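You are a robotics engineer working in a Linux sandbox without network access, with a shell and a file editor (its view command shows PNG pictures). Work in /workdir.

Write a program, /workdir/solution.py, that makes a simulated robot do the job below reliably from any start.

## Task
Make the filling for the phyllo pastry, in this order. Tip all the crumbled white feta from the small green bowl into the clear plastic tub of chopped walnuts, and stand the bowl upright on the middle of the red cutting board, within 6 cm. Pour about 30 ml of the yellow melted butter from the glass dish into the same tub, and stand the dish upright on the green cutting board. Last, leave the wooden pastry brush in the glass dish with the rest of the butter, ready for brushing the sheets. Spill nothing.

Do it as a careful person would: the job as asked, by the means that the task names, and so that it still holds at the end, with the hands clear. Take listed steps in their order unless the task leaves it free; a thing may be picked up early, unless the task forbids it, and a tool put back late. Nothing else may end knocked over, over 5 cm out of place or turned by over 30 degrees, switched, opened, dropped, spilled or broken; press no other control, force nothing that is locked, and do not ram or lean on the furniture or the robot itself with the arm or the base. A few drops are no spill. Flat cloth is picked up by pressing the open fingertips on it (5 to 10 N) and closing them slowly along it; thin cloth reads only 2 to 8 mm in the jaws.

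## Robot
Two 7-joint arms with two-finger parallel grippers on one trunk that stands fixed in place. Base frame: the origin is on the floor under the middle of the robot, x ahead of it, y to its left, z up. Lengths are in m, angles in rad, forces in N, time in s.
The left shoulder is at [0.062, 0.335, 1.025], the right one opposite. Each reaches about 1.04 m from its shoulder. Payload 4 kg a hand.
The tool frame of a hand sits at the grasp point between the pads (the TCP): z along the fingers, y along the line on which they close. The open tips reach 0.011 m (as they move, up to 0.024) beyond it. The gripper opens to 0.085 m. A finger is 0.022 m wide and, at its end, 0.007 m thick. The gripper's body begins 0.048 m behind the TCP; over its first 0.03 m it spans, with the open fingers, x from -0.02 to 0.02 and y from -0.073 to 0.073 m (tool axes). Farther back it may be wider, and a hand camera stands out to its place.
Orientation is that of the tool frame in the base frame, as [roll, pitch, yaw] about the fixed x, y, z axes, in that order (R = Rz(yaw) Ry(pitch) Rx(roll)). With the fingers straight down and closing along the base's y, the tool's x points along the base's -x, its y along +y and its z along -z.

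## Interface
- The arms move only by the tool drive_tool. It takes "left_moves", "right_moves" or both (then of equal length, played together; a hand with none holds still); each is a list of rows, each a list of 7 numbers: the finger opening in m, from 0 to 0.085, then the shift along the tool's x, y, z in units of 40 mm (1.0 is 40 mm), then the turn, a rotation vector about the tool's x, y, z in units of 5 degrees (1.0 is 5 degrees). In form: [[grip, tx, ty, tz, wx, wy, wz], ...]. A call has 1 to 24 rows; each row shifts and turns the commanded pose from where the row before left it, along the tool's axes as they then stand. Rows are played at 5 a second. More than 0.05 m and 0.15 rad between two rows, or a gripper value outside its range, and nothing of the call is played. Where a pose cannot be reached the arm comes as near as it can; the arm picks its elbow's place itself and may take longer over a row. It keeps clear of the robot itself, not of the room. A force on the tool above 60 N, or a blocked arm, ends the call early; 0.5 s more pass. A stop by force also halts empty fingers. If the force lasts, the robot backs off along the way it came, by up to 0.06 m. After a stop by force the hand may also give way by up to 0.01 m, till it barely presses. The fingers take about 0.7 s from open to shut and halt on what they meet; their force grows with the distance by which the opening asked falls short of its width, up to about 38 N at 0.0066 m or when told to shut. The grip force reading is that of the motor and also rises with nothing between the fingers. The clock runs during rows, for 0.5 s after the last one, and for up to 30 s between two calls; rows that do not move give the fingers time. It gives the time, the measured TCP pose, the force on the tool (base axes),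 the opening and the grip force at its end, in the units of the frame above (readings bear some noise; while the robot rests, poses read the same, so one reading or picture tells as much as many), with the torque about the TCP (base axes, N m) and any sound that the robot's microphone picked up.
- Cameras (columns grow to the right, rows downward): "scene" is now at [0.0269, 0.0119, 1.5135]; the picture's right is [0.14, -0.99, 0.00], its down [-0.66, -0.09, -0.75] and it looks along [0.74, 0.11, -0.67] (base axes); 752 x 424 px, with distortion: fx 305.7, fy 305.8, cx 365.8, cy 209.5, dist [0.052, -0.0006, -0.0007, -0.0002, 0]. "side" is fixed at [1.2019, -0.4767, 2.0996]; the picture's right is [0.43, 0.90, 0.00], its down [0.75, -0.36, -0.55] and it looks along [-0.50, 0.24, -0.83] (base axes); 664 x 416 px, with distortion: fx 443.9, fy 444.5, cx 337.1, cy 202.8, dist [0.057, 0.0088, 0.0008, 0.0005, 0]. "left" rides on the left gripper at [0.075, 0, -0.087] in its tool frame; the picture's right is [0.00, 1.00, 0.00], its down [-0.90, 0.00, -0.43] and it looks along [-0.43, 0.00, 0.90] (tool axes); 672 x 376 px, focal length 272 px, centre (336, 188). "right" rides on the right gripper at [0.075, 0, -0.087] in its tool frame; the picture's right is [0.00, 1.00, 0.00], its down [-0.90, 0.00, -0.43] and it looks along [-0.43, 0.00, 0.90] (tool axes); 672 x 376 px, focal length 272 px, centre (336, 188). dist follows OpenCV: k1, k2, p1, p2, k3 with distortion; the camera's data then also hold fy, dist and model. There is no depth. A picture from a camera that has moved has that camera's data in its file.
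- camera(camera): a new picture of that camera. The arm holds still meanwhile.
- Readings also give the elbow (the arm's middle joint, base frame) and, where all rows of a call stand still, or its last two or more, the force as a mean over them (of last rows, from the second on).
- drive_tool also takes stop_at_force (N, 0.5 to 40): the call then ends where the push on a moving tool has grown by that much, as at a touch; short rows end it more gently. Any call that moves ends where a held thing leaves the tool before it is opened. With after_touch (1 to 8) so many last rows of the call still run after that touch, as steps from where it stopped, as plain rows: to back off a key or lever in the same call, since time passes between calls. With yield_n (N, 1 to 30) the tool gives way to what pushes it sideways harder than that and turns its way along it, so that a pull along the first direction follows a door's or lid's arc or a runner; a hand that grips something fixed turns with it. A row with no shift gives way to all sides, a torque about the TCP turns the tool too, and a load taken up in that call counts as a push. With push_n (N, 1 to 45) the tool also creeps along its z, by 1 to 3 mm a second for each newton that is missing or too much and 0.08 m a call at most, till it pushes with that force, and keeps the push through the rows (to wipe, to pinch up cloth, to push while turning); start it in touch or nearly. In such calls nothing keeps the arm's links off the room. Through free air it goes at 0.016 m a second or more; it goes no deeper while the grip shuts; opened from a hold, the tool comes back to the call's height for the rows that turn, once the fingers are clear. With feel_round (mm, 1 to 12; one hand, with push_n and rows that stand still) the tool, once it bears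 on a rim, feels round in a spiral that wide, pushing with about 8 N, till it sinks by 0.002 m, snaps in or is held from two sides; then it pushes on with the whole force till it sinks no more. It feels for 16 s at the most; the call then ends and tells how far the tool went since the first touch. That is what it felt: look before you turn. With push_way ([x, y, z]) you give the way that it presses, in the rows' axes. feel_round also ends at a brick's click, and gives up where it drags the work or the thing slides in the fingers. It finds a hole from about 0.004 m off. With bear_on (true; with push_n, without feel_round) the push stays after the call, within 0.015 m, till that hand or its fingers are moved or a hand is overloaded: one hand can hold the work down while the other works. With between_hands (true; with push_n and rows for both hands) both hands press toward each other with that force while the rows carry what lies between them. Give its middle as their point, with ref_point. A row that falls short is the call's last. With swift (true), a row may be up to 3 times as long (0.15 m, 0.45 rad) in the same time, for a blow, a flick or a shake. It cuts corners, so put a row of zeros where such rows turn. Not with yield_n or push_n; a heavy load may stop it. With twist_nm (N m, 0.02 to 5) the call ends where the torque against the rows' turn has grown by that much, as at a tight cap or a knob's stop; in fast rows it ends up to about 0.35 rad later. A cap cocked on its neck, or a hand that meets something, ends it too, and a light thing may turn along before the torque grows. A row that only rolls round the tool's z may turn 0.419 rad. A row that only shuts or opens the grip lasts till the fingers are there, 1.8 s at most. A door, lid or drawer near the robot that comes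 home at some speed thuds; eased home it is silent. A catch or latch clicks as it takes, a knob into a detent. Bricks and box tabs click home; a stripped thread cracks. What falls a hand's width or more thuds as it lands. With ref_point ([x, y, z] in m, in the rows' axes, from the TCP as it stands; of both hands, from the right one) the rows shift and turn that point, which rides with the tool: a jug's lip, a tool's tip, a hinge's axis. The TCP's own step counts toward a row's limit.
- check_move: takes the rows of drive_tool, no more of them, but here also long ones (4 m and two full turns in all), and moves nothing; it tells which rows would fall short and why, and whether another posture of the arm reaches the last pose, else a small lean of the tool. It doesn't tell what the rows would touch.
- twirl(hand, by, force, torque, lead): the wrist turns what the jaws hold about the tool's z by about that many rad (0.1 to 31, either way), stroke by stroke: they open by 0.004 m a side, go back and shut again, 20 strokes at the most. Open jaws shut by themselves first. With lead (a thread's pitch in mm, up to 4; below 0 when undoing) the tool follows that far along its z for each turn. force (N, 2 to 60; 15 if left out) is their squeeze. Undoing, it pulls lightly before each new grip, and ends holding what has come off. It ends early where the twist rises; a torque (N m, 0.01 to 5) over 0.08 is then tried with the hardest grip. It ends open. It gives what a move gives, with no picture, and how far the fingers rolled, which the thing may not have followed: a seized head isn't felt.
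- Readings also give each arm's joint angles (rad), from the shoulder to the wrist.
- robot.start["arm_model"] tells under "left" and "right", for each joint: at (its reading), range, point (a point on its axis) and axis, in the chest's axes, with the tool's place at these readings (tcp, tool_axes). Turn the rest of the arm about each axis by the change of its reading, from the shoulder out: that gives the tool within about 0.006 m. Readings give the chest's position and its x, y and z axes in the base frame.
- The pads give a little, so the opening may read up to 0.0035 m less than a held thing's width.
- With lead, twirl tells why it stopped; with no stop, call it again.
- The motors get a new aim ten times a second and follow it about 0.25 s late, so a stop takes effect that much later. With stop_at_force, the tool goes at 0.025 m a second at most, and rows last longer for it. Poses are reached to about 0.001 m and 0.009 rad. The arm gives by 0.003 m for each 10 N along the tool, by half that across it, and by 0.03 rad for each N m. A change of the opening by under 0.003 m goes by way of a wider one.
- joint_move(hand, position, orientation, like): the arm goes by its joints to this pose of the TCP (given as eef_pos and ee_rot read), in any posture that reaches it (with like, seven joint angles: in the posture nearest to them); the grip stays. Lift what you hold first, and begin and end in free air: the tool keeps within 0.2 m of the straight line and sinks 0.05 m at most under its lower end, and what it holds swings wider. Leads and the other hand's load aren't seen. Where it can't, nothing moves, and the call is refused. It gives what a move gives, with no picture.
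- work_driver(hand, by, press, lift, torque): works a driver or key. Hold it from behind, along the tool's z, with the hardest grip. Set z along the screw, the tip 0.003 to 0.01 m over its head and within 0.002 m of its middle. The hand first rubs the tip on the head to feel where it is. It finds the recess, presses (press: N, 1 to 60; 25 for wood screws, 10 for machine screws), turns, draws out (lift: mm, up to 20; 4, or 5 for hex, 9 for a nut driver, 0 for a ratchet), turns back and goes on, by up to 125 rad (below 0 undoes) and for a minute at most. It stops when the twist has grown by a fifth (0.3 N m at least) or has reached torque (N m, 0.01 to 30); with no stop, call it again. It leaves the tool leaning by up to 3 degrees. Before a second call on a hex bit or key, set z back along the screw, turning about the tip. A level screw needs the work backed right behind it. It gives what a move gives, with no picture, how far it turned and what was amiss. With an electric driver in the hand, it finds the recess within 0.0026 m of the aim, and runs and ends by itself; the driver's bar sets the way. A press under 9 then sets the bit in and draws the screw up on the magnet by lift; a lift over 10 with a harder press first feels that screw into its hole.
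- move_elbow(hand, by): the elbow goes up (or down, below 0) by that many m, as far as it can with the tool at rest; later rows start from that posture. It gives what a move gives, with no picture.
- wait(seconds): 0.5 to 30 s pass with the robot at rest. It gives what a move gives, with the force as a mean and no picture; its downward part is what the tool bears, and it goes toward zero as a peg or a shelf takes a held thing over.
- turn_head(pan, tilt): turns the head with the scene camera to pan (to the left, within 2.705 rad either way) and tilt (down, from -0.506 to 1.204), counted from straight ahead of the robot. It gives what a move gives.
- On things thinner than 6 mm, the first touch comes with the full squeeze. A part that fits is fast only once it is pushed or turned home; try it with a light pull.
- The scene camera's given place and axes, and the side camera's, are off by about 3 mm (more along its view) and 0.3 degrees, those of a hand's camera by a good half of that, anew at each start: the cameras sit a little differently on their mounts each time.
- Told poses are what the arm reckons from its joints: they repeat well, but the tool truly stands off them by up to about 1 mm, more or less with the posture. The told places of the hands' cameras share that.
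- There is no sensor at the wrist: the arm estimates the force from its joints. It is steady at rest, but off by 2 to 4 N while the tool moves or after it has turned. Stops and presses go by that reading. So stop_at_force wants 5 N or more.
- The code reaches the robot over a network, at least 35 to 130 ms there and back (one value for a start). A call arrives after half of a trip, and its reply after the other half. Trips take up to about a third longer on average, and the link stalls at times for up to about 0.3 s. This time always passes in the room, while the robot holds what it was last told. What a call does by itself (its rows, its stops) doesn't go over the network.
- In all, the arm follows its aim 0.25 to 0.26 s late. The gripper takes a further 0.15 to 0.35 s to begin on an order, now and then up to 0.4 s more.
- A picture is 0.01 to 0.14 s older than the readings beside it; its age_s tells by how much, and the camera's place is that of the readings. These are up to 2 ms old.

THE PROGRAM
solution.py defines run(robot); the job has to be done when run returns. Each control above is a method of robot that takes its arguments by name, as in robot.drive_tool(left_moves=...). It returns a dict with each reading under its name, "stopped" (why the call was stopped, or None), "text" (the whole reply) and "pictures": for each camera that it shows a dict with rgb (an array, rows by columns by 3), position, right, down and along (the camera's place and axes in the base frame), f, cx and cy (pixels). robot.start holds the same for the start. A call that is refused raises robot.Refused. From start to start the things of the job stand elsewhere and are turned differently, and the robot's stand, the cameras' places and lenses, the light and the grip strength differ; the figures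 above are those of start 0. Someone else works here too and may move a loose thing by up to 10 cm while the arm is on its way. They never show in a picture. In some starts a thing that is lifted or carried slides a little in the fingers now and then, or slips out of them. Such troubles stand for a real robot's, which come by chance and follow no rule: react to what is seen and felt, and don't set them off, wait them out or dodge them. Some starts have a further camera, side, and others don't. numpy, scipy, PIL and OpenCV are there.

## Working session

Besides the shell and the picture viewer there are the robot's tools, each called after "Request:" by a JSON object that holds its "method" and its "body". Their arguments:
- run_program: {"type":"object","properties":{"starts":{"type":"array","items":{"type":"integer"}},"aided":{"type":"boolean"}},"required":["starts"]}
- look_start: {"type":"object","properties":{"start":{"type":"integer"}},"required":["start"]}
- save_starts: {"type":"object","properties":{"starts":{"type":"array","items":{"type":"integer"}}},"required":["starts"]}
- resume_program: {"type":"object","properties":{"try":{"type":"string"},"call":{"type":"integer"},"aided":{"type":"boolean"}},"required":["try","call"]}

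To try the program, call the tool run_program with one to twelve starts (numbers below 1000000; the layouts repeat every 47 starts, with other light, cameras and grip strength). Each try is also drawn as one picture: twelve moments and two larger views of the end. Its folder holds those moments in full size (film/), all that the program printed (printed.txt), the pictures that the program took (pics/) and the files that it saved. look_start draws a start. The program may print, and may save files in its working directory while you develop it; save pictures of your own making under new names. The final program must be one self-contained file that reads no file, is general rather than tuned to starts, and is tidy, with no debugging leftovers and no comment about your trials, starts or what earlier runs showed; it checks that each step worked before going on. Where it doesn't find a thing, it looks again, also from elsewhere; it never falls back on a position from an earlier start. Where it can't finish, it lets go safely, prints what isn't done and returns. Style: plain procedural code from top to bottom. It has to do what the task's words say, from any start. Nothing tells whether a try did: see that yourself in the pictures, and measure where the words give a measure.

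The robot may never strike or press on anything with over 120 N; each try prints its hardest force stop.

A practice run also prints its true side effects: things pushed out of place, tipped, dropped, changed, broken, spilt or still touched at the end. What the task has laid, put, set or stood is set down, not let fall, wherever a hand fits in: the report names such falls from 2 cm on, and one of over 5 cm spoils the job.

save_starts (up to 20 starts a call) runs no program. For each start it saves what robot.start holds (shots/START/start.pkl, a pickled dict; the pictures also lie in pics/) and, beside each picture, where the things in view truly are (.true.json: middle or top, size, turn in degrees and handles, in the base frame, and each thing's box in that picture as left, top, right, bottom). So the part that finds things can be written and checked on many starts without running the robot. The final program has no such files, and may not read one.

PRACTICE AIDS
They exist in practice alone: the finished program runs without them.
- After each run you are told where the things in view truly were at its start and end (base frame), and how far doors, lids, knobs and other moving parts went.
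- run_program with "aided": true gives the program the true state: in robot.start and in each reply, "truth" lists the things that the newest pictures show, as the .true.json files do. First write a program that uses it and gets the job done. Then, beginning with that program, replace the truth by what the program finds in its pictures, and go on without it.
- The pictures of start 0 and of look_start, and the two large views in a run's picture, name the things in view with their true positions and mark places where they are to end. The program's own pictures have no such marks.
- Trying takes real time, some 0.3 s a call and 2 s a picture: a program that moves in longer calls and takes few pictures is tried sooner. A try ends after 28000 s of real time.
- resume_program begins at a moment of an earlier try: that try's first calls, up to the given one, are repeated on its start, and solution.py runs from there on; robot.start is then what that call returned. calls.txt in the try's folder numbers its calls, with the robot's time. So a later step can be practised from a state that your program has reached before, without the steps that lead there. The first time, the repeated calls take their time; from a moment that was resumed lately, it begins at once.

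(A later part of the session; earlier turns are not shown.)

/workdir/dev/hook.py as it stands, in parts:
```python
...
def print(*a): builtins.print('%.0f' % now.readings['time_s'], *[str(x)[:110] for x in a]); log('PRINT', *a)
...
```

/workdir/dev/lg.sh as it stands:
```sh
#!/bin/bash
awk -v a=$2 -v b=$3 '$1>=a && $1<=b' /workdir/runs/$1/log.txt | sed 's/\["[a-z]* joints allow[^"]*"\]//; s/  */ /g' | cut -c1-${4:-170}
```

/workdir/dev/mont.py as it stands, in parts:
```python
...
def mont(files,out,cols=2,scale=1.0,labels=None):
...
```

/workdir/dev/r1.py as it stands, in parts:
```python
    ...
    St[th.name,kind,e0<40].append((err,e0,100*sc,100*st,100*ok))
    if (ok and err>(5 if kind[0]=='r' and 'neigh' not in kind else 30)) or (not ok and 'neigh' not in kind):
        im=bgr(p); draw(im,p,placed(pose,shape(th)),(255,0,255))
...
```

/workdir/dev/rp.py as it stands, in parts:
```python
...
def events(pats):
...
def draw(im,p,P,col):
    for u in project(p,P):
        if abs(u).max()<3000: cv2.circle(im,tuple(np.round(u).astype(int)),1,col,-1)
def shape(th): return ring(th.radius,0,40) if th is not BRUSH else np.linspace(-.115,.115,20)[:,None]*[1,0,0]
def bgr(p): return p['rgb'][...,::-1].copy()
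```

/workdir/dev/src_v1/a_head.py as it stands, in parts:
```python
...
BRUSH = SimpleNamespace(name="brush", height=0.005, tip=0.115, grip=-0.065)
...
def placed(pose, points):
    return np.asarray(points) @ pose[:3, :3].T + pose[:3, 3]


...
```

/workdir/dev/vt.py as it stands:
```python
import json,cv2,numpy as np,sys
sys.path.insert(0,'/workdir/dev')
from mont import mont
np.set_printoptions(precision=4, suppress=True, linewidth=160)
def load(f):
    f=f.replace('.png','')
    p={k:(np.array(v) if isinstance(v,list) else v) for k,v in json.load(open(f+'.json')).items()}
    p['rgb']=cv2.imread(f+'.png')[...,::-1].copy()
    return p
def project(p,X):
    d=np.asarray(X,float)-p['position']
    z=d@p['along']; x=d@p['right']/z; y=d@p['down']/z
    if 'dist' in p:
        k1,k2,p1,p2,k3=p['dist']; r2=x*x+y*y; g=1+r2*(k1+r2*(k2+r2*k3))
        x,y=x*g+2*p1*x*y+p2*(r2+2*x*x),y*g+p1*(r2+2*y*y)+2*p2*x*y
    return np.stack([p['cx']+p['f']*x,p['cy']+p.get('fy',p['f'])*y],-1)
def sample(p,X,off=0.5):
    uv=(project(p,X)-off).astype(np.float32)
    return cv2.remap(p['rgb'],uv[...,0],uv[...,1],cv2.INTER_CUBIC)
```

Request:
{"method": "run_program", "body": {"starts": [0,34,2,3,4,5,6,7,9,11], "aided": true}}

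```text
start 0: the program ran to its end; ended at 251 s after 150 calls; force stops 0; side effects: none; picture: runs/017_start0/film.png
truly, at the start (base frame, m): pinch bowl middle [0.881, -0.338, 0.968], turned -135.0 degrees; deli tub middle [0.602, 0.054, 0.982], turned 90.0 degrees; red cutting board top [0.624, -0.239, 0.952], turned 82.0 degrees; butter dish middle [0.994, 0.004, 0.968], turned 171.0 degrees; green cutting board top [0.753, 0.415, 0.956], turned 90.0 degrees; pastry brush middle [0.675, -0.188, 0.957], turned -20.0 degrees
truly, at the end (base frame, m): pinch bowl middle [0.623, -0.22, 0.98], turned -179.0 degrees; deli tub middle [0.602, 0.054, 0.982], turned 90.0 degrees; red cutting board top [0.624, -0.239, 0.952], turned 82.0 degrees; butter dish middle [0.753, 0.421, 0.984], turned 157.0 degrees; green cutting board top [0.753, 0.415, 0.956], turned 90.0 degrees; pastry brush middle [0.799, 0.378, 1.02], turned 136.0 degrees; plastic wrapper middle [0.662, 0.795, 0.951], its own corners [[0.768, 0.741, 0.945], [0.793, 0.851, 0.944], [0.552, 0.861, 0.94], [0.54, 0.726, 0.94]], 70% lying open
truly, parts that move: rear right hob knob turns from 0 (shut) to 240 (open) degrees: 0 at the start, 0 to 0 on the way, 0 at the end; rear left hob knob turns from 0 (shut) to 240 (open) degrees: 0 at the start, 0 to 0 on the way, 0 at the end; cutlery drawer slides from 0 (shut) to 320 (open) mm: 0 at the start, 0 to 0 on the way, 0 at the end; front left hob knob turns from 0 (shut) to 240 (open) degrees: 0 at the start, 0 to 0 on the way, 0 at the end; front right hob knob turns from 0 (shut) to 240 (open) degrees: 0 at the start, 0 to 0 on the way, 0 at the end
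63 Setback: the bowl slipped out of the fingers

start 34: the program ran to its end; ended at 250 s after 156 calls; force stops 0; side effects: none; picture: runs/017_start34/film.png
truly, at the start (base frame, m): pinch bowl middle [0.964, -0.336, 0.968], turned 63.0 degrees; deli tub middle [0.499, 0.269, 0.982], turned -114.0 degrees; red cutting board top [0.624, -0.189, 0.952], turned 82.0 degrees; butter dish middle [1.014, 0.033, 0.968], turned 33.0 degrees; green cutting board top [0.753, 0.465, 0.956], turned 90.0 degrees; pastry brush middle [0.648, -0.213, 0.957], turned 75.0 degrees
truly, at the end (base frame, m): pinch bowl middle [0.634, -0.168, 0.98], turned 134.0 degrees; deli tub middle [0.499, 0.269, 0.982], turned -114.0 degrees; red cutting board top [0.624, -0.189, 0.952], turned 82.0 degrees; butter dish middle [0.767, 0.489, 0.984], turned 20.0 degrees; green cutting board top [0.753, 0.465, 0.956], turned 90.0 degrees; pastry brush middle [0.83, 0.489, 1.021], turned 180.0 degrees
truly, parts that move: cutlery drawer slides from 0 (shut) to 320 (open) mm: 0 at the start, 0 to 0 on the way, 0 at the end; rear right hob knob turns from 0 (shut) to 240 (open) degrees: 0 at the start, 0 to 0 on the way, 0 at the end; rear left hob knob turns from 0 (shut) to 240 (open) degrees: 0 at the start, 0 to 0 on the way, 0 at the end; front left hob knob turns from 0 (shut) to 240 (open) degrees: 0 at the start, 0 to 0 on the way, 0 at the end; kitchen scale tare button slides from 0 (shut) to 2 (open) mm: -0 at the start, -0 to -0 on the way, -0 at the end; front right hob knob turns from 0 (shut) to 240 (open) degrees: 0 at the start, 0 to 0 on the way, 0 at the end

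start 2: the program ran to its end; ended at 264 s after 164 calls; force stops 0; side effects: none; picture: runs/017_start2/film.png
truly, at the start (base frame, m): pinch bowl middle [0.919, -0.352, 0.968], turned 38.0 degrees; deli tub middle [0.547, 0.16, 0.982], turned -156.0 degrees; red cutting board top [0.674, -0.239, 0.952], turned 82.0 degrees; butter dish middle [0.965, -0.002, 0.968], turned -46.0 degrees; green cutting board top [0.803, 0.415, 0.956], turned 90.0 degrees; pastry brush middle [0.663, -0.217, 0.957], turned 175.0 degrees
truly, at the end (base frame, m): pinch bowl middle [0.684, -0.243, 0.98], turned 17.0 degrees; deli tub middle [0.547, 0.16, 0.982], turned -156.0 degrees; red cutting board top [0.674, -0.239, 0.952], turned 82.0 degrees; butter dish middle [0.812, 0.426, 0.984], turned 17.0 degrees; green cutting board top [0.803, 0.415, 0.956], turned 90.0 degrees; pastry brush middle [0.867, 0.393, 1.021], turned 150.0 degrees
truly, parts that move: rear right hob knob turns from 0 (shut) to 240 (open) degrees: 0 at the start, 0 to 0 on the way, 0 at the end; rear left hob knob turns from 0 (shut) to 240 (open) degrees: 0 at the start, 0 to 0 on the way, 0 at the end; cutlery drawer slides from 0 (shut) to 320 (open) mm: 0 at the start, 0 to 0 on the way, 0 at the end; front left hob knob turns from 0 (shut) to 240 (open) degrees: 0 at the start, 0 to 0 on the way, 0 at the end; front right hob knob turns from 0 (shut) to 240 (open) degrees: 0 at the start, 0 to 0 on the way, 0 at the end; kitchen scale tare button slides from 0 (shut) to 2 (open) mm: -0 at the start, -0 to -0 on the way, -0 at the end
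190 Setback: the fingers missed the handle of the brush

start 3: the program ran to its end; ended at 231 s after 145 calls; force stops 0; side effects: none; picture: runs/017_start3/film.png
truly, at the start (base frame, m): pinch bowl middle [0.822, -0.243, 0.968], turned -1.0 degrees; deli tub middle [0.452, 0.204, 0.982], turned 90.0 degrees; red cutting board top [0.474, -0.089, 0.952], turned 82.0 degrees; butter dish middle [0.8, 0.027, 0.968], turned -180.0 degrees; green cutting board top [0.603, 0.565, 0.956], turned 90.0 degrees; pastry brush middle [0.445, -0.053, 0.957], turned -153.0 degrees; rear right hob knob middle [0.529, 0.333, 0.956], turned to 0.0 degrees (shut 0.0, open 240.0); serving spoon middle [0.588, -0.384, 0.95], turned -17.0 degrees; cutting board middle [0.474, -0.069, 0.946], turned 82.0 degrees
truly, at the end (base frame, m): pinch bowl middle [0.473, -0.064, 0.98], turned -26.0 degrees; deli tub middle [0.452, 0.204, 0.982], turned 90.0 degrees; red cutting board top [0.474, -0.089, 0.952], turned 82.0 degrees; butter dish middle [0.604, 0.577, 0.984], turned -150.0 degrees; green cutting board top [0.603, 0.565, 0.956], turned 90.0 degrees; pastry brush middle [0.665, 0.594, 1.021], turned -165.0 degrees; cutting board middle [0.603, 0.577, 0.95], turned 91.0 degrees; plastic wrapper middle [0.512, 0.945, 0.951], its own corners [[0.618, 0.891, 0.945], [0.643, 1.001, 0.944], [0.402, 1.011, 0.94], [0.39, 0.876, 0.94]], 70% lying open
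truly, parts that move: rear right hob knob turns from 0 (shut) to 240 (open) degrees: 0 at the start, 0 to 0 on the way, 0 at the end; rear left hob knob turns from 0 (shut) to 240 (open) degrees: 0 at the start, 0 to 0 on the way, 0 at the end; front left hob knob turns from 0 (shut) to 240 (open) degrees: 0 at the start, 0 to 0 on the way, 0 at the end; front right hob knob turns from 0 (shut) to 240 (open) degrees: 0 at the start, 0 to 0 on the way, 0 at the end; kitchen scale tare button slides from 0 (shut) to 2 (open) mm: -0 at the start, -0 to -0 on the way, -0 at the end
192 Setback: the fingers missed the handle of the brush

start 4: the program ran to its end; ended at 236 s after 143 calls; force stops 0; side effects: none; picture: runs/017_start4/film.png
truly, at the start (base frame, m): pinch bowl middle [0.895, -0.296, 0.968], turned 74.0 degrees; deli tub middle [0.502, 0.054, 0.982], turned 90.0 degrees; red cutting board top [0.524, -0.239, 0.952], turned 82.0 degrees; butter dish middle [0.927, 0.014, 0.968], turned -69.0 degrees; green cutting board top [0.653, 0.415, 0.956], turned 90.0 degrees; pastry brush middle [0.526, -0.191, 0.957], turned 121.0 degrees; cutting board middle [0.524, -0.219, 0.946], turned 82.0 degrees; rear right hob knob middle [0.579, 0.183, 0.956], turned to 0.0 degrees (shut 0.0, open 240.0); rear left hob knob middle [0.664, 0.184, 0.956], turned to 0.0 degrees (shut 0.0, open 240.0)
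truly, at the end (base frame, m): pinch bowl middle [0.521, -0.215, 0.98], turned 31.0 degrees; deli tub middle [0.502, 0.054, 0.982], turned 90.0 degrees; red cutting board top [0.524, -0.239, 0.952], turned 82.0 degrees; butter dish middle [0.651, 0.431, 0.984], turned -95.0 degrees; green cutting board top [0.653, 0.415, 0.956], turned 90.0 degrees; pastry brush middle [0.706, 0.461, 1.02], turned -151.0 degrees; plastic wrapper middle [0.562, 0.795, 0.951], its own corners [[0.668, 0.741, 0.945], [0.693, 0.851, 0.944], [0.452, 0.861, 0.94], [0.44, 0.726, 0.94]], 70% lying open; serving spoon middle [0.638, -0.534, 0.95], turned -17.0 degrees
truly, parts that move: rear right hob knob turns from 0 (shut) to 240 (open) degrees: 0 at the start, 0 to 0 on the way, 0 at the end; rear left hob knob turns from 0 (shut) to 240 (open) degrees: 0 at the start, 0 to 0 on the way, 0 at the end; cutlery drawer slides from 0 (shut) to 320 (open) mm: 0 at the start, 0 to 0 on the way, 0 at the end; front left hob knob turns from 0 (shut) to 240 (open) degrees: 0 at the start, 0 to 0 on the way, 0 at the end; front right hob knob turns from 0 (shut) to 240 (open) degrees: 0 at the start, 0 to 0 on the way, 0 at the end
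32 Setback: the brush slipped out of the fingers

start 5: the program ran to its end; ended at 263 s after 174 calls; force stops 0; side effects: none; picture: runs/017_start5/film.png
truly, at the start (base frame, m): pinch bowl middle [0.978, -0.04, 0.968], turned -126.0 degrees; deli tub middle [0.432, 0.384, 0.982], turned -86.0 degrees; red cutting board top [0.574, 0.011, 0.952], turned 82.0 degrees; butter dish middle [0.84, 0.125, 0.968], turned -62.0 degrees; green cutting board top [0.703, 0.665, 0.956], turned 90.0 degrees; pastry brush middle [0.605, -0.099, 0.957], turned -45.0 degrees; serving spoon middle [0.688, -0.284, 0.95], turned -17.0 degrees; cutlery drawer middle [0.564, -0.37, 0.783], slid to 0.0 (shut 0.0, open 0.32)
truly, at the end (base frame, m): pinch bowl middle [0.978, -0.042, 0.968], turned -127.0 degrees; deli tub middle [0.432, 0.384, 0.982], turned -86.0 degrees; red cutting board top [0.574, 0.011, 0.952], turned 82.0 degrees; butter dish middle [0.84, 0.125, 0.968], turned -62.0 degrees; green cutting board top [0.703, 0.665, 0.956], turned 90.0 degrees; pastry brush middle [0.47, 0.104, 0.957], turned -99.0 degrees
truly, parts that move: cutlery drawer slides from 0 (shut) to 320 (open) mm: 0 at the start, 0 to 0 on the way, 0 at the end; rear right hob knob turns from 0 (shut) to 240 (open) degrees: 0 at the start, 0 to 0 on the way, 0 at the end; rear left hob knob turns from 0 (shut) to 240 (open) degrees: 0 at the start, 0 to 0 on the way, 0 at the end; front left hob knob turns from 0 (shut) to 240 (open) degrees: 0 at the start, 0 to 0 on the way, 0 at the end; front right hob knob turns from 0 (shut) to 240 (open) degrees: 0 at the start, 0 to 0 on the way, 0 at the end; kitchen scale tare button slides from 0 (shut)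 to 2 (open) mm: -0 at the start, -0 to -0 on the way, -0 at the end
28 Setback: the brush is not where it was
81 Setback: the arm cannot take the bowl where it has to go
132 Setback: the arm cannot take the bowl where it has to go
183 Setback: the arm cannot take the bowl where it has to go
236 Setback: the arm cannot take the bowl where it has to go
263 Not done: tip the feta into the tub and stand the bowl on the red board.
263 Not done: pour the butter into the tub and stand the dish on the green board.
263 Not done: leave the brush in the dish.

start 6: the program ran to its end; ended at 218 s after 135 calls; force stops 0; side effects: none; picture: runs/017_start6/film.png
truly, at the start (base frame, m): pinch bowl middle [0.883, -0.369, 0.968], turned 64.0 degrees; deli tub middle [0.502, 0.054, 0.982], turned 90.0 degrees; red cutting board top [0.524, -0.239, 0.952], turned 82.0 degrees; butter dish middle [0.881, 0.041, 0.968], turned 66.0 degrees; green cutting board top [0.653, 0.415, 0.956], turned 90.0 degrees; pastry brush middle [0.571, -0.269, 0.957], turned 120.0 degrees; rear right hob knob middle [0.579, 0.183, 0.956], turned to 0.0 degrees (shut 0.0, open 240.0); serving spoon middle [0.638, -0.534, 0.95], turned -17.0 degrees; rear left hob knob middle [0.664, 0.184, 0.956], turned to 0.0 degrees (shut 0.0, open 240.0)
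truly, at the end (base frame, m): pinch bowl middle [0.522, -0.237, 0.98], turned 0.0 degrees; deli tub middle [0.502, 0.054, 0.982], turned 90.0 degrees; red cutting board top [0.524, -0.239, 0.952], turned 82.0 degrees; butter dish middle [0.652, 0.421, 0.984], turned 58.0 degrees; green cutting board top [0.653, 0.415, 0.956], turned 90.0 degrees; pastry brush middle [0.706, 0.453, 1.02], turned -149.0 degrees; plastic wrapper middle [0.562, 0.795, 0.951], its own corners [[0.668, 0.741, 0.945], [0.693, 0.851, 0.944], [0.452, 0.861, 0.94], [0.44, 0.726, 0.94]], 70% lying open; serving spoon middle [0.638, -0.534, 0.95], turned -17.0 degrees
truly, parts that move: rear right hob knob turns from 0 (shut) to 240 (open) degrees: 0 at the start, 0 to 0 on the way, 0 at the end; rear left hob knob turns from 0 (shut) to 240 (open) degrees: 0 at the start, 0 to 0 on the way, 0 at the end; cutlery drawer slides from 0 (shut) to 320 (open) mm: 0 at the start, 0 to 0 on the way, 0 at the end; front left hob knob turns from 0 (shut) to 240 (open) degrees: 0 at the start, 0 to 0 on the way, 0 at the end; front right hob knob turns from 0 (shut) to 240 (open) degrees: 0 at the start, 0 to 0 on the way, 0 at the end; kitchen scale tare button slides from 0 (shut) to 2 (open) mm: -0 at the start, -0 to -0 on the way, -0 at the end

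start 7: the program ran to its end; ended at 192 s after 114 calls; force stops 0; side effects: none; picture: runs/017_start7/film.png
truly, at the start (base frame, m): pinch bowl middle [0.898, -0.244, 0.968], turned 100.0 degrees; deli tub middle [0.46, 0.128, 0.982], turned 71.0 degrees; red cutting board top [0.574, -0.239, 0.952], turned 82.0 degrees; butter dish middle [0.92, -0.046, 0.968], turned -33.0 degrees; green cutting board top [0.703, 0.415, 0.956], turned 90.0 degrees; pastry brush middle [0.636, -0.137, 0.957], turned -49.0 degrees; rear right hob knob middle [0.629, 0.183, 0.956], turned to 0.0 degrees (shut 0.0, open 240.0)
truly, at the end (base frame, m): pinch bowl middle [0.571, -0.216, 0.98], turned 55.0 degrees; deli tub middle [0.46, 0.128, 0.982], turned 71.0 degrees; red cutting board top [0.574, -0.239, 0.952], turned 82.0 degrees; butter dish middle [0.7, 0.423, 0.984], turned 7.0 degrees; green cutting board top [0.703, 0.415, 0.956], turned 90.0 degrees; pastry brush middle [0.639, 0.408, 1.021], turned 13.0 degrees; plastic wrapper middle [0.612, 0.795, 0.951], its own corners [[0.718, 0.741, 0.945], [0.743, 0.851, 0.944], [0.502, 0.861, 0.94], [0.49, 0.726, 0.94]], 70% lying open; serving spoon middle [0.688, -0.534, 0.95], turned -17.0 degrees
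truly, parts that move: rear right hob knob turns from 0 (shut) to 240 (open) degrees: 0 at the start, 0 to 0 on the way, 0 at the end; rear left hob knob turns from 0 (shut) to 240 (open) degrees: 0 at the start, 0 to 0 on the way, 0 at the end; front left hob knob turns from 0 (shut) to 240 (open) degrees: 0 at the start, 0 to 0 on the way, 0 at the end; front right hob knob turns from 0 (shut) to 240 (open) degrees: 0 at the start, 0 to 0 on the way, 0 at the end

start 9: the program ran to its end; ended at 226 s after 137 calls; force stops 0; side effects: none; picture: runs/017_start9/film.png
truly, at the start (base frame, m): pinch bowl middle [0.867, -0.337, 0.968], turned 51.0 degrees; deli tub middle [0.552, 0.054, 0.982], turned 90.0 degrees; red cutting board top [0.574, -0.239, 0.952], turned 82.0 degrees; butter dish middle [0.957, 0.04, 0.968], turned -164.0 degrees; green cutting board top [0.703, 0.415, 0.956], turned 90.0 degrees; pastry brush middle [0.541, -0.275, 0.957], turned -48.0 degrees; rear right hob knob middle [0.629, 0.183, 0.956], turned to 0.0 degrees (shut 0.0, open 240.0)
truly, at the end (base frame, m): pinch bowl middle [0.575, -0.223, 0.98], turned 135.0 degrees; deli tub middle [0.552, 0.054, 0.982], turned 90.0 degrees; red cutting board top [0.574, -0.239, 0.952], turned 82.0 degrees; butter dish middle [0.71, 0.433, 0.984], turned -159.0 degrees; green cutting board top [0.703, 0.415, 0.956], turned 90.0 degrees; pastry brush middle [0.771, 0.414, 1.021], turned 164.0 degrees; plastic wrapper middle [0.612, 0.796, 0.951], its own corners [[0.718, 0.741, 0.945], [0.742, 0.851, 0.944], [0.502, 0.861, 0.94], [0.489, 0.726, 0.94]], 70% lying open; serving spoon middle [0.688, -0.534, 0.95], turned -17.0 degrees
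truly, parts that move: rear right hob knob turns from 0 (shut) to 240 (open) degrees: 0 at the start, 0 to 0 on the way, 0 at the end; cutlery drawer slides from 0 (shut) to 320 (open) mm: 0 at the start, 0 to 0 on the way, 0 at the end; rear left hob knob turns from 0 (shut) to 240 (open) degrees: 0 at the start, 0 to 0 on the way, 0 at the end; front left hob knob turns from 0 (shut) to 240 (open) degrees: 0 at the start, 0 to 0 on the way, 0 at the end; kitchen scale tare button slides from 0 (shut) to 2 (open) mm: -0 at the start, -0 to -0 on the way, -0 at the end; front right hob knob turns from 0 (shut) to 240 (open) degrees: 0 at the start, 0 to 0 on the way, 0 at the end

start 11: the program ran to its end; ended at 199 s after 114 calls; force stops 0; side effects: none; picture: runs/017_start11/film.png
truly, at the start (base frame, m): pinch bowl middle [0.897, -0.321, 0.968], turned -162.0 degrees; deli tub middle [0.508, 0.118, 0.982], turned 164.0 degrees; red cutting board top [0.624, -0.239, 0.952], turned 82.0 degrees; butter dish middle [0.978, -0.116, 0.968], turned 168.0 degrees; green cutting board top [0.753, 0.415, 0.956], turned 90.0 degrees; pastry brush middle [0.528, -0.234, 0.957], turned 93.0 degrees; cutting board middle [0.624, -0.219, 0.946], turned 82.0 degrees
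truly, at the end (base frame, m): pinch bowl middle [0.634, -0.225, 0.98], turned -68.0 degrees; deli tub middle [0.508, 0.118, 0.982], turned 164.0 degrees; red cutting board top [0.624, -0.239, 0.952], turned 82.0 degrees; butter dish middle [0.704, 0.315, 0.984], turned -155.0 degrees; green cutting board top [0.753, 0.415, 0.956], turned 90.0 degrees; pastry brush middle [0.757, 0.282, 1.02], turned 149.0 degrees; plastic wrapper middle [0.662, 0.796, 0.951], its own corners [[0.768, 0.741, 0.945], [0.792, 0.851, 0.944], [0.552, 0.861, 0.94], [0.539, 0.726, 0.94]], 70% lying open
truly, parts that move: rear right hob knob turns from 0 (shut) to 240 (open) degrees: 0 at the start, 0 to 0 on the way, 0 at the end; rear left hob knob turns from 0 (shut) to 240 (open) degrees: 0 at the start, 0 to 0 on the way, 0 at the end; front left hob knob turns from 0 (shut) to 240 (open) degrees: 0 at the start, 0 to 0 on the way, 0 at the end; kitchen scale tare button slides from 0 (shut) to 2 (open) mm: -0 at the start, -0 to -0 on the way, -0 at the end; cutlery drawer slides from 0 (shut) to 320 (open) mm: 0 at the start, 0 to 0 on the way, 0 at the end; front right hob knob turns from 0 (shut) to 240 (open) degrees: 0 at the start, 0 to 0 on the way, 0 at the end
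```

```bash
cd /workdir; dev/lg.sh 017_start0 55 70 220; echo; dev/lg.sh 017_start4 26 36 220; echo; dev/lg.sh 017_start2 185 192; dev/lg.sh 017_start3 187 193; echo; dev/lg.sh 017_start5 20 32;  grep -H 'WRONG\|WEAK' runs/017*/log.txt | sed 's/runs.017_//; s/.log.txt//'; for s in runs/017*; do echo $s $(grep butter_in $s/log.txt | awk '{print $5}'); done
```

```text
 57.2 drive r [0.8503, -0.3054, 1.0017] [-0.4 0.9 -0.7 1.2 0.4 0.4 0.5] el 1.30 F 3 w 0.0076 38.2 
 58.6 drive r [0.8505, -0.3061, 1.024] [-0.4 0.9 -0.7 1.2 0.3 0.5 0.5] el 1.31 F 2 w 0.0076 37.8 IN bowl [-24. 38. 33.] tilt 1 
 60.6 SEE 10 check_hold bowl tilt 2.0 true 1 err [-1.3 -1.6 0.1]
 60.6 drive r [0.85, -0.3077, 1.0865] [-0.4 0.8 -0.8 1. 0.3 0.6 0.5] el 1.32 F 2 w 0.0 30.9 IN bowl [-82. -5. 88.] tilt 0 stopped in row 10 (right hand): the held thing left the tool; the commanded pose is now th 
 63.3 PRINT Setback: the bowl slipped out of the fingers
 63.3 drive r [0.85, -0.307, 1.0872] [-0.4 0.8 -0.8 1. 0.3 0.6 0.5] el 1.32 F 1 w 0.04 0.1 
 64.7 drive r [0.4499, -0.264, 1.0797] [-0.6 -0.2 -0.6 2.1 -0.4 0.7 0.4] el 1.43 F 2 w 0.04 0.0 
 68.0 SEE 11 recognise brush True [ 0.501 -0.258 0.957] err 2.9
 68.0 drive r [0.5599, 0.0246, 1.1459] [ 0.1 0.4 -0.8 1.3 0.5 0.9 -0.3] el 1.41 F 0 w 0.04 0.2 

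 27.8 drive r [0.5543, -0.2421, 0.9791] [ 0.5 0.5 0.2 1.5 0.2 1.1 -1.4] el 1.40 F 6 w 0.0208 39.8 
 29.2 drive r [0.5538, -0.2415, 1.0291] [ 0.5 0.4 0.2 1.4 0.2 1.3 -1.4] el 1.41 F 6 w 0.0 32.3 IN brush [-74. 1. 55.] tilt 0 stopped in row 8 (right hand): the held thing left the tool; the commanded pose is now the 
 31.6 PRINT Setback: the brush slipped out of the fingers
 31.6 drive r [0.5537, -0.2415, 1.029] [ 0.5 0.4 0.2 1.4 0.2 1.3 -1.4] el 1.41 F 7 w 0.04 0.1 
 33.0 drive r [0.4739, -0.2032, 1.0796] [ 0.4 -0.1 0.1 2. 0. 0.6 -0. ] el 1.44 F 5 w 0.04 0.1 

 185.9 SEE 30 recognise brush True [ 0.692 -0.09 0.957] err 5.7
 185.9 drive l [0.7474, -0.0842, 0.9766] [ 0.8 0.9 0.1 0.9 0.6 0.9 -1.2] el 1.28 F 2 w 0.04 0.1 
 188.4 drive l [0.7475, -0.084, 0.9778] [ 0.8 0.9 0.1 0.9 0.6 0.9 -1.2] el 1.28 F 1 w 0.0 23.2 
 190.0 PRINT Setback: the fingers missed the handle of the brush
 190.0 drive l [0.7475, -0.084, 0.9778] [ 0.8 0.9 0.1 0.9 0.6 0.9 -1.2] el 1.28 F 1 w 0.04 0.1 
 191.4 drive l [0.6487, -0.0632, 1.0801] [ 0.4 0.6 -0.4 1.2 0.4 0.8 -0.2] el 1.38 F 3 w 0.04 0.0 
 187.0 SEE 30 recognise brush True [0.486 0.046 0.957] err 3.5
 187.0 drive l [0.5471, 0.052, 0.9852] [ 0.3 0.6 -0.6 1.4 0.5 1.1 -1.1] el 1.38 F 7 w 0.0408 1.6 
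 190.9 drive l [0.5471, 0.0508, 0.9873] [ 0.3 0.6 -0.6 1.4 0.5 1.1 -1.1] el 1.38 F 10 w 0.0 14.7 
 192.3 PRINT Setback: the fingers missed the handle of the brush
 192.3 drive l [0.5469, 0.0507, 0.9873] [ 0.3 0.6 -0.6 1.4 0.5 1.1 -1.1] el 1.38 F 2 w 0.0401 0.0 

 25.0 SEE 2 recognise brush True [ 0.605 -0.102 0.957] err 3.0
 25.0 drive l [0.5571, -0.0525, 1.0287] [ 0.4 0.7 -0.6 1.1 0.4 1.2 -0.1] el 1.36 F 3 w 0.0396 0.1 
 27.5 SEE 3 recognise brush True [ 0.589 -0.044 0.957] err 13.6 WRONG
 27.5 PRINT Setback: the brush is not where it was
 27.5 drive l [0.5475, -0.0139, 1.0798] [ 0.2 0.3 -0.6 1.6 0.4 0.7 -0.3] el 1.42 F 6 w 0.0396 0.0 
 29.8 SEE 4 recognise brush True [ 0.579 -0.019 0.957] err 1.3
 29.8 drive l [0.5268, 0.0237, 1.0282] [ 0.2 0.5 -0.6 1.4 0.3 1.1 -0.1] el 1.40 F 4 w 0.0396 0.0 
start0:  21.1 SEE 2 recognise tub True [0.602 0.054 1.023] err 26.3 WRONG
start2:  41.0 SEE 6 recognise tub True [0.547 0.16  1.023] err 40.7 WRONG
start2: 182.9 SEE 29 recognise brush True [ 0.697 -0.089  0.957] err 6.4 WRONG
start2: 194.1 SEE 31 recognise brush True [ 0.702 -0.159  0.957] err 7.8 WRONG
start2: 223.2 SEE 35 recognise brush True [ 0.699 -0.091  0.957] err 6.6 WRONG
start2: 223.2 SEE 35 recognise tub True [0.547 0.16  1.023] err 35.5 WRONG
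start34:  42.7 SEE 6 recognise brush True [ 0.518 -0.178  0.957] err 6.2 WRONG
start4:  21.4 SEE 2 recognise brush True [ 0.526 -0.191  0.957] err 6.7 WRONG
start4:  59.5 SEE 8 recognise brush True [ 0.542 -0.079  0.957] err 7.6 WRONG
start4: 204.7 SEE 31 recognise brush True [ 0.542 -0.079  0.957] err 8.4 WRONG
start5:  27.5 SEE 3 recognise brush True [ 0.589 -0.044  0.957] err 13.6 WRONG
start6:  20.4 SEE 2 recognise brush True [ 0.571 -0.269  0.957] err 8.4 WRONG
start6:  42.6 SEE 6 recognise brush True [ 0.545 -0.085  0.957] err 7.9 WRONG
start6: 188.3 SEE 29 recognise brush True [ 0.545 -0.085  0.957] err 6.0 WRONG
start7:  16.4 SEE 1 glimpse brush True [ 0.636 -0.137  0.957]  WRONG
start9: 194.9 SEE 30 recognise brush True [ 0.459 -0.239  0.957] err 23.3 WRONG
runs/017_start0 120.8 96.6 92.8
runs/017_start11 116.8 89.7
runs/017_start2 120.8 98.9 85.9
runs/017_start3 122.4 102.8 93.5
runs/017_start34 123.2 107.4 89.7
runs/017_start4 122.0 107.8 92.8
runs/017_start5
runs/017_start6 121.6 106.6 93.9
runs/017_start7 125.6 113.7 94.7
runs/017_start9 119.2 103.5 82.9
```

```bash
cd /workdir; dev/lg.sh 017_start5 62 90 260 | head -24
```

```text
 63.2 SEE 12 recognise bowl True [ 0.977 -0.039 0.996] err 1.5
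 63.2 drive l [0.9466, -0.0695, 0.9992] [ 0.2 1.3 -0.8 0.4 0.8 0.5 0.2] el 1.15 F 5 w 0.0259 0.1 
 66.3 drive l [0.9466, -0.0697, 0.9995] [ 0.2 1.3 -0.8 0.4 0.8 0.5 0.2] el 1.15 F 6 w 0.0088 24.8 
 68.5 drive l [0.9397, -0.0674, 1.0189] [ 0.2 1.2 -0.8 0.4 0.8 0.5 0.2] el 1.16 F 4 w 0.0088 24.7 IN bowl [-30. -37. 24.] tilt 2 
 70.5 SEE 13 check_hold bowl tilt 0.8 true 2 err [-1. 0.2 0.8]
 70.5 drive l [0.9084, -0.0546, 1.1041] [ 0.2 1.1 -0.9 0.6 0.8 0.6 0.1] el 1.22 F 5 w 0.0088 25.0 IN bowl [-30. -36. 24.] tilt 2 
 73.8 drive l [0.7741, 0.3656, 1.1014] [-1. 1. -1.4 1.4 0.6 0.5 0.6] el 1.26 F 5 w 0.0088 25.1 IN bowl [-30. -36. 24.] tilt 2 
 77.8 drive l [0.3956, 0.5263, 1.0863] [-2.1 1.2 -2. 2. 0.5 0.9 0.9] el 1.17 F 5 w 0.0088 25.1 IN bowl [-30. -37. 24.] tilt 2 
 81.3 SEE 14 recognise tub True [0.433 0.382 1.023] err 2.3
 81.3 check left hand would fall short: row 5, 6, 7, 8, 9, 10, 11, 12, 13, 14 (row 5: joint 3, 6 at its end (1 is at the shoulder); short by 0.022 m and 0.087 rad; another posture of the arm reaches the last pose)
 81.3 check left hand would fall short: row 5, 6, 7, 8, 9, 10, 11, 12, 13, 14 (row 5: joint 3, 6 at its end (1 is at the shoulder); short by 0.011 m and 0.052 rad; another posture of the arm reaches the last pose)
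 81.3 check left hand would fall short: row 5, 6, 7, 8, 9, 10, 11, 12, 13, 14 (row 5: joint 3, 6 at its end (1 is at the shoulder); short by 0.095 m and 0.419 rad; another posture of the arm reaches the last pose)
 81.3 PRINT Setback: the arm cannot take the bowl where it has to go
 81.3 drive l [0.3959, 0.526, 1.1038] [-2.1 1.2 -2. 2. 0.5 0.9 0.9] el 1.18 F 4 w 0.0088 25.3 IN bowl [-31. -36. 24.] tilt 2 
 83.4 drive l [0.8115, 0.3251, 1.1028] [-0.8 1. -1.3 1.3 0.7 0.5 0.5] el 1.26 F 4 w 0.0088 25.1 IN bowl [-31. -36. 24.] tilt 2 
 87.3 drive l [0.9462, -0.0692, 1.0254] [ 0.2 1.3 -0.9 0.4 0.8 0.6 0.2] el 1.16 F 5 w 0.0088 24.2 IN bowl [-30. -36. 24.] tilt 2 
```

```bash
cd /workdir/dev; python3 r1.py tub,bowl,dish,brush '017*'; grep -n "" ../runs/017_start5/calls.txt | sed -n 48,62p | cut -c1-120; ./lg.sh 017_start3 192 202
```

```text
48:48 73.8 s drive_tool
49:49 73.9 s check_move
50:50 77.8 s drive_tool
51:51 81.3 s drive_tool
52:52 81.4 s camera
53:53 81.6 s check_move
54:54 81.7 s check_move
55:55 81.8 s check_move
56:56 83.4 s drive_tool
57:57 83.5 s check_move
58:58 87.3 s drive_tool
59:59 91.8 s drive_tool
60:60 92.0 s camera
61:61 93.6 s drive_tool
62:62 96.5 s drive_tool
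 192.3 PRINT Setback: the fingers missed the handle of the brush
 192.3 drive l [0.5469, 0.0507, 0.9873] [ 0.3 0.6 -0.6 1.4 0.5 1.1 -1.1] el 1.38 F 2 w 0.0401 0.0 
 194.1 drive l [0.4436, 0.0768, 1.073] [-0.3 0. -0.9 1.9 0. 0.6 -0. ] el 1.45 F 2 w 0.0401 0.1 
 198.5 SEE 31 recognise brush True [0.447 0.013 0.957] err 5.7
 198.5 SEE 31 recognise tub True [0.451 0.204 1.023] err 1.2
 198.5 SEE 31 recognise bowl True [ 0.472 -0.065 1.008] err 1.9
 198.5 drive l [0.5107, 0.0258, 1.0261] [ 0.3 0.7 -0.6 1.1 0.4 1.5 -1. ] el 1.36 F 2 w 0.0401 0.1 Traceback (most recent call last):
  File "/workdir/dev/r1.py", line 11, in <module>
    if e['held']: p=masked(p,[placed(tool_pose(e['cam'])@inv(now.hold),ring(now.held.radius+0.003))])
                                                                            ^^^^^^^^^^^^^^^
AttributeError: 'types.SimpleNamespace' object has no attribute 'radius'
```

View /workdir/dev/m1.png

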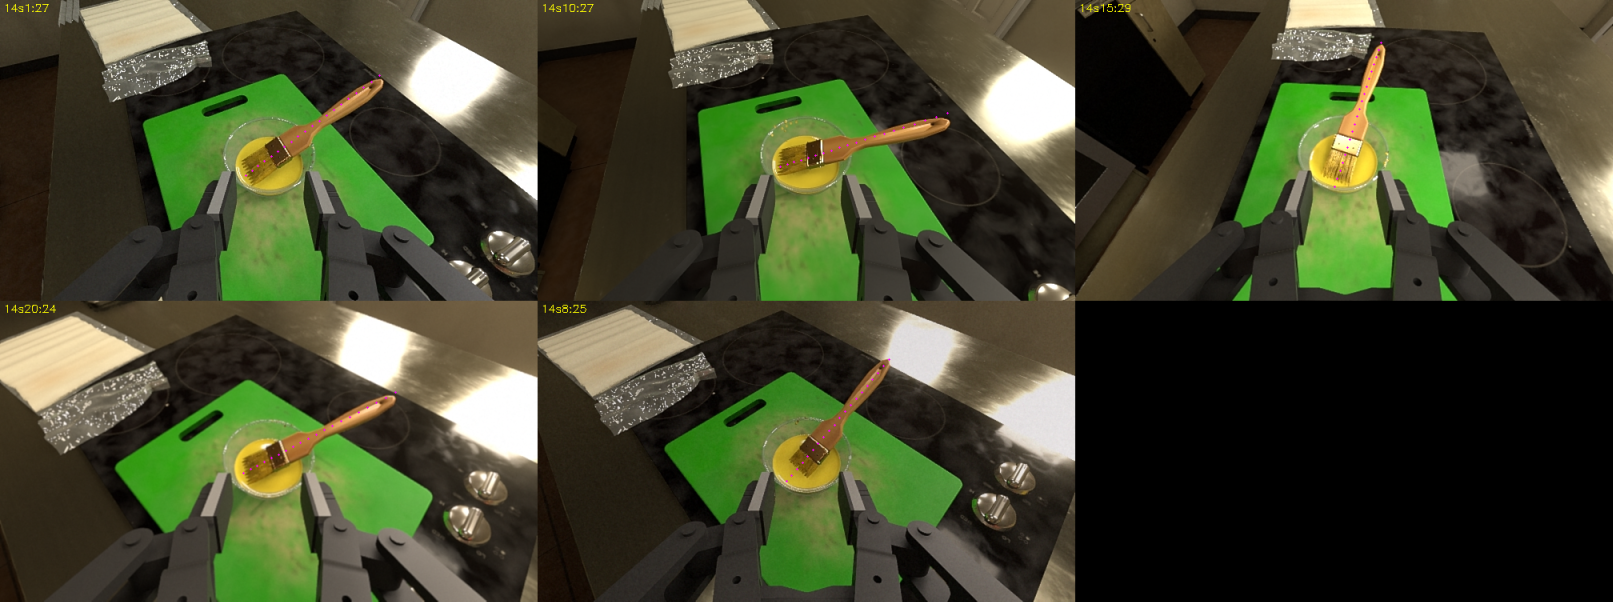

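```bash
cd /workdir/dev; sed -i 's/ring(now.held.radius+0.003)/ring(0.03) * [4.5, 1, 1] if now.held is BRUSH else ring(now.held.radius + 0.005)/; s/err>(5 if/err>((9 if th is BRUSH else 5) if/' r1.py; python3 r1.py tub,bowl,dish,brush '017*'
```

```text
bowl g True 9 err [ 3.5 13.2] coarse [ 3.5 13.2] like [84. 90. 96.] rim [0. 0. 0.] ok 100%
bowl r True 17 err [2.5 6.6] coarse [2.2 3.6] like [ 92.  96. 100.] rim [64. 74. 82.] ok 100%
bowl r-near True 24 err [1.5 5. ] coarse [2.4 5. ] like [92. 94. 96.] rim [68. 71. 77.] ok 100%
bowl r-neigh False 56 err [543.7 806. ] coarse [543.7 807.1] like [ 0.  2. 37.] rim [ 0.  8. 30.] ok 0%
bowl r-neigh True 13 err [2.2 3.7] coarse [2.3 4. ] like [ 60. 100. 100.] rim [59. 67. 79.] ok 100%
brush g-scene False 1 err [76. 76.] coarse [76. 76.] like [23. 23. 23.] rim [0. 0. 0.] ok 0%
brush g-scene True 9 err [ 7.5 11.8] coarse [ 7.5 11.8] like [36. 53. 78.] rim [0. 0. 0.] ok 100%
brush r True 50 err [ 3.9 23.3] coarse [ 3.9 23.3] like [ 67.  88. 100.] rim [0. 0. 0.] ok 100%
brush r-near True 8 err [ 4.3 13.6] coarse [ 4.3 13.6] like [79. 87. 93.] rim [0. 0. 0.] ok 100%
dish g True 7 err [3.7 7.9] coarse [3.7 7.9] like [ 83. 100. 100.] rim [0. 0. 0.] ok 100%
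dish r True 10 err [1.5 2.4] coarse [2.2 4.9] like [83. 86. 98.] rim [42. 52. 65.] ok 100%
dish r-heldbrush True 9 err [1.3 2.9] coarse [1.5 5.1] like [ 89. 100. 100.] rim [50. 56. 63.] ok 100%
dish r-near True 20 err [1.7 4. ] coarse [2.1 5.7] like [84. 91. 93.] rim [33. 54. 71.] ok 100%
dish r-neigh False 71 err [449.9 722.6] coarse [452.8 714.7] like [ 0.  6. 33.] rim [ 0. 14. 34.] ok 0%
dish r-neigh True 2 err [2.1 2.8] coarse [7.6 8.1] like [81. 86. 90.] rim [43. 45. 46.] ok 100%
tub g-scene True 10 err [ 6.8 14.4] coarse [ 6.8 14.4] like [73. 79. 84.] rim [0. 0. 0.] ok 100%
tub r True 23 err [1.6 3.5] coarse [2.8 5.6] like [ 97.  99. 100.] rim [44. 52. 65.] ok 100%
tub r-heldbowl True 13 err [2.4 5.6] coarse [3.  3.7] like [90. 96. 99.] rim [62. 65. 74.] ok 100%
tub r-helddish True 9 err [1.6 2.7] coarse [3.5 5.4] like [ 94.  99. 100.] rim [46. 50. 56.] ok 100%
tub r-neigh False 51 err [421.9 753.8] coarse [420.  756.8] like [ 2. 35. 74.] rim [ 0. 13. 36.] ok 4%
tub r-neigh True 9 err [ 1.5 30.4] coarse [16.1 34.8] like [27. 67. 92.] rim [22. 63. 68.] ok 67%
8 bad
```

View /workdir/dev/m1.png

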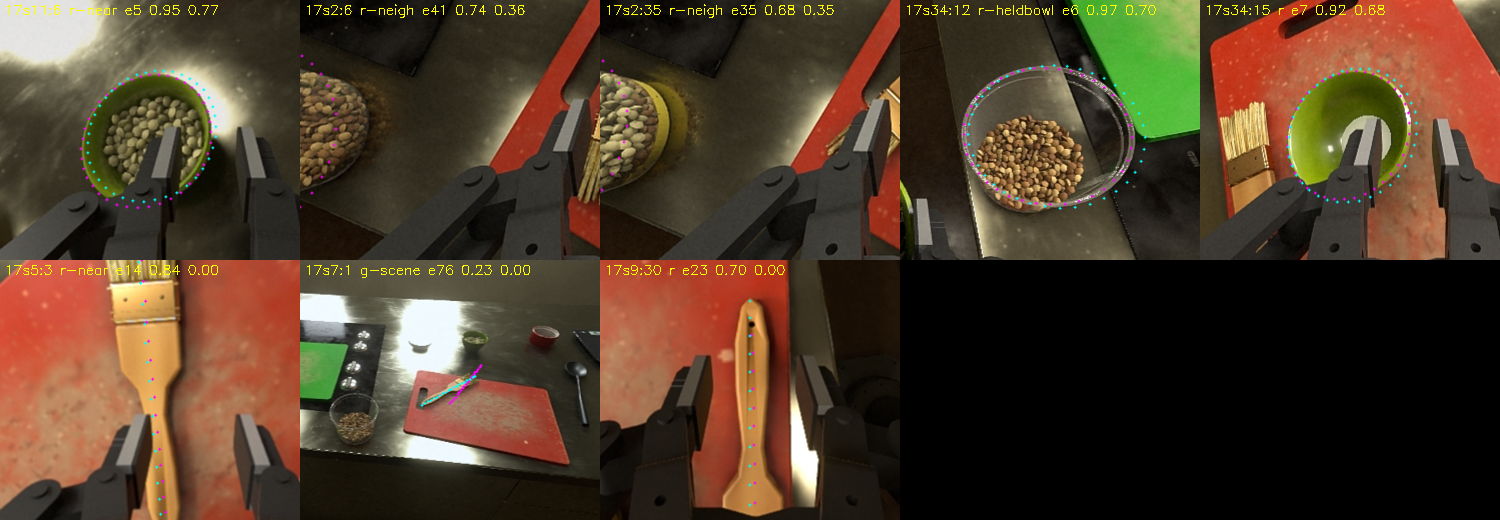

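```bash
cd /workdir/dev; python3 - <<'EOF'
from rp import *
ims=[];lab=[]
for e in events(['017_start2','017_start3','017_start9']):
    if e['id'] in('17s2:30','17s2:31','17s3:29','17s3:30','17s3:31','17s9:30') and e.get('thing')=='brush':
        p=load(e['file']); im=bgr(p); draw(im,p,placed(e['poses']['brush'],shape(BRUSH)),(255,0,255)); ims.append(im); lab.append(e['id']); print(e['id'],e['truth']['pastry brush']['centre'],e['truth']['pastry brush']['yaw'])
mont(ims,'m2.png',3,0.8,lab)
EOF
```

```text
17s2:30 [0.697, -0.089, 0.957] -173.0
17s2:31 [0.702, -0.159, 0.957] -153.0
17s3:29 [0.489, 0.047, 0.957] -173.0
17s3:30 [0.489, 0.047, 0.957] -173.0
17s3:31 [0.453, 0.014, 0.957] -169.0
17s9:30 [0.459, -0.239, 0.957] 82.0
```

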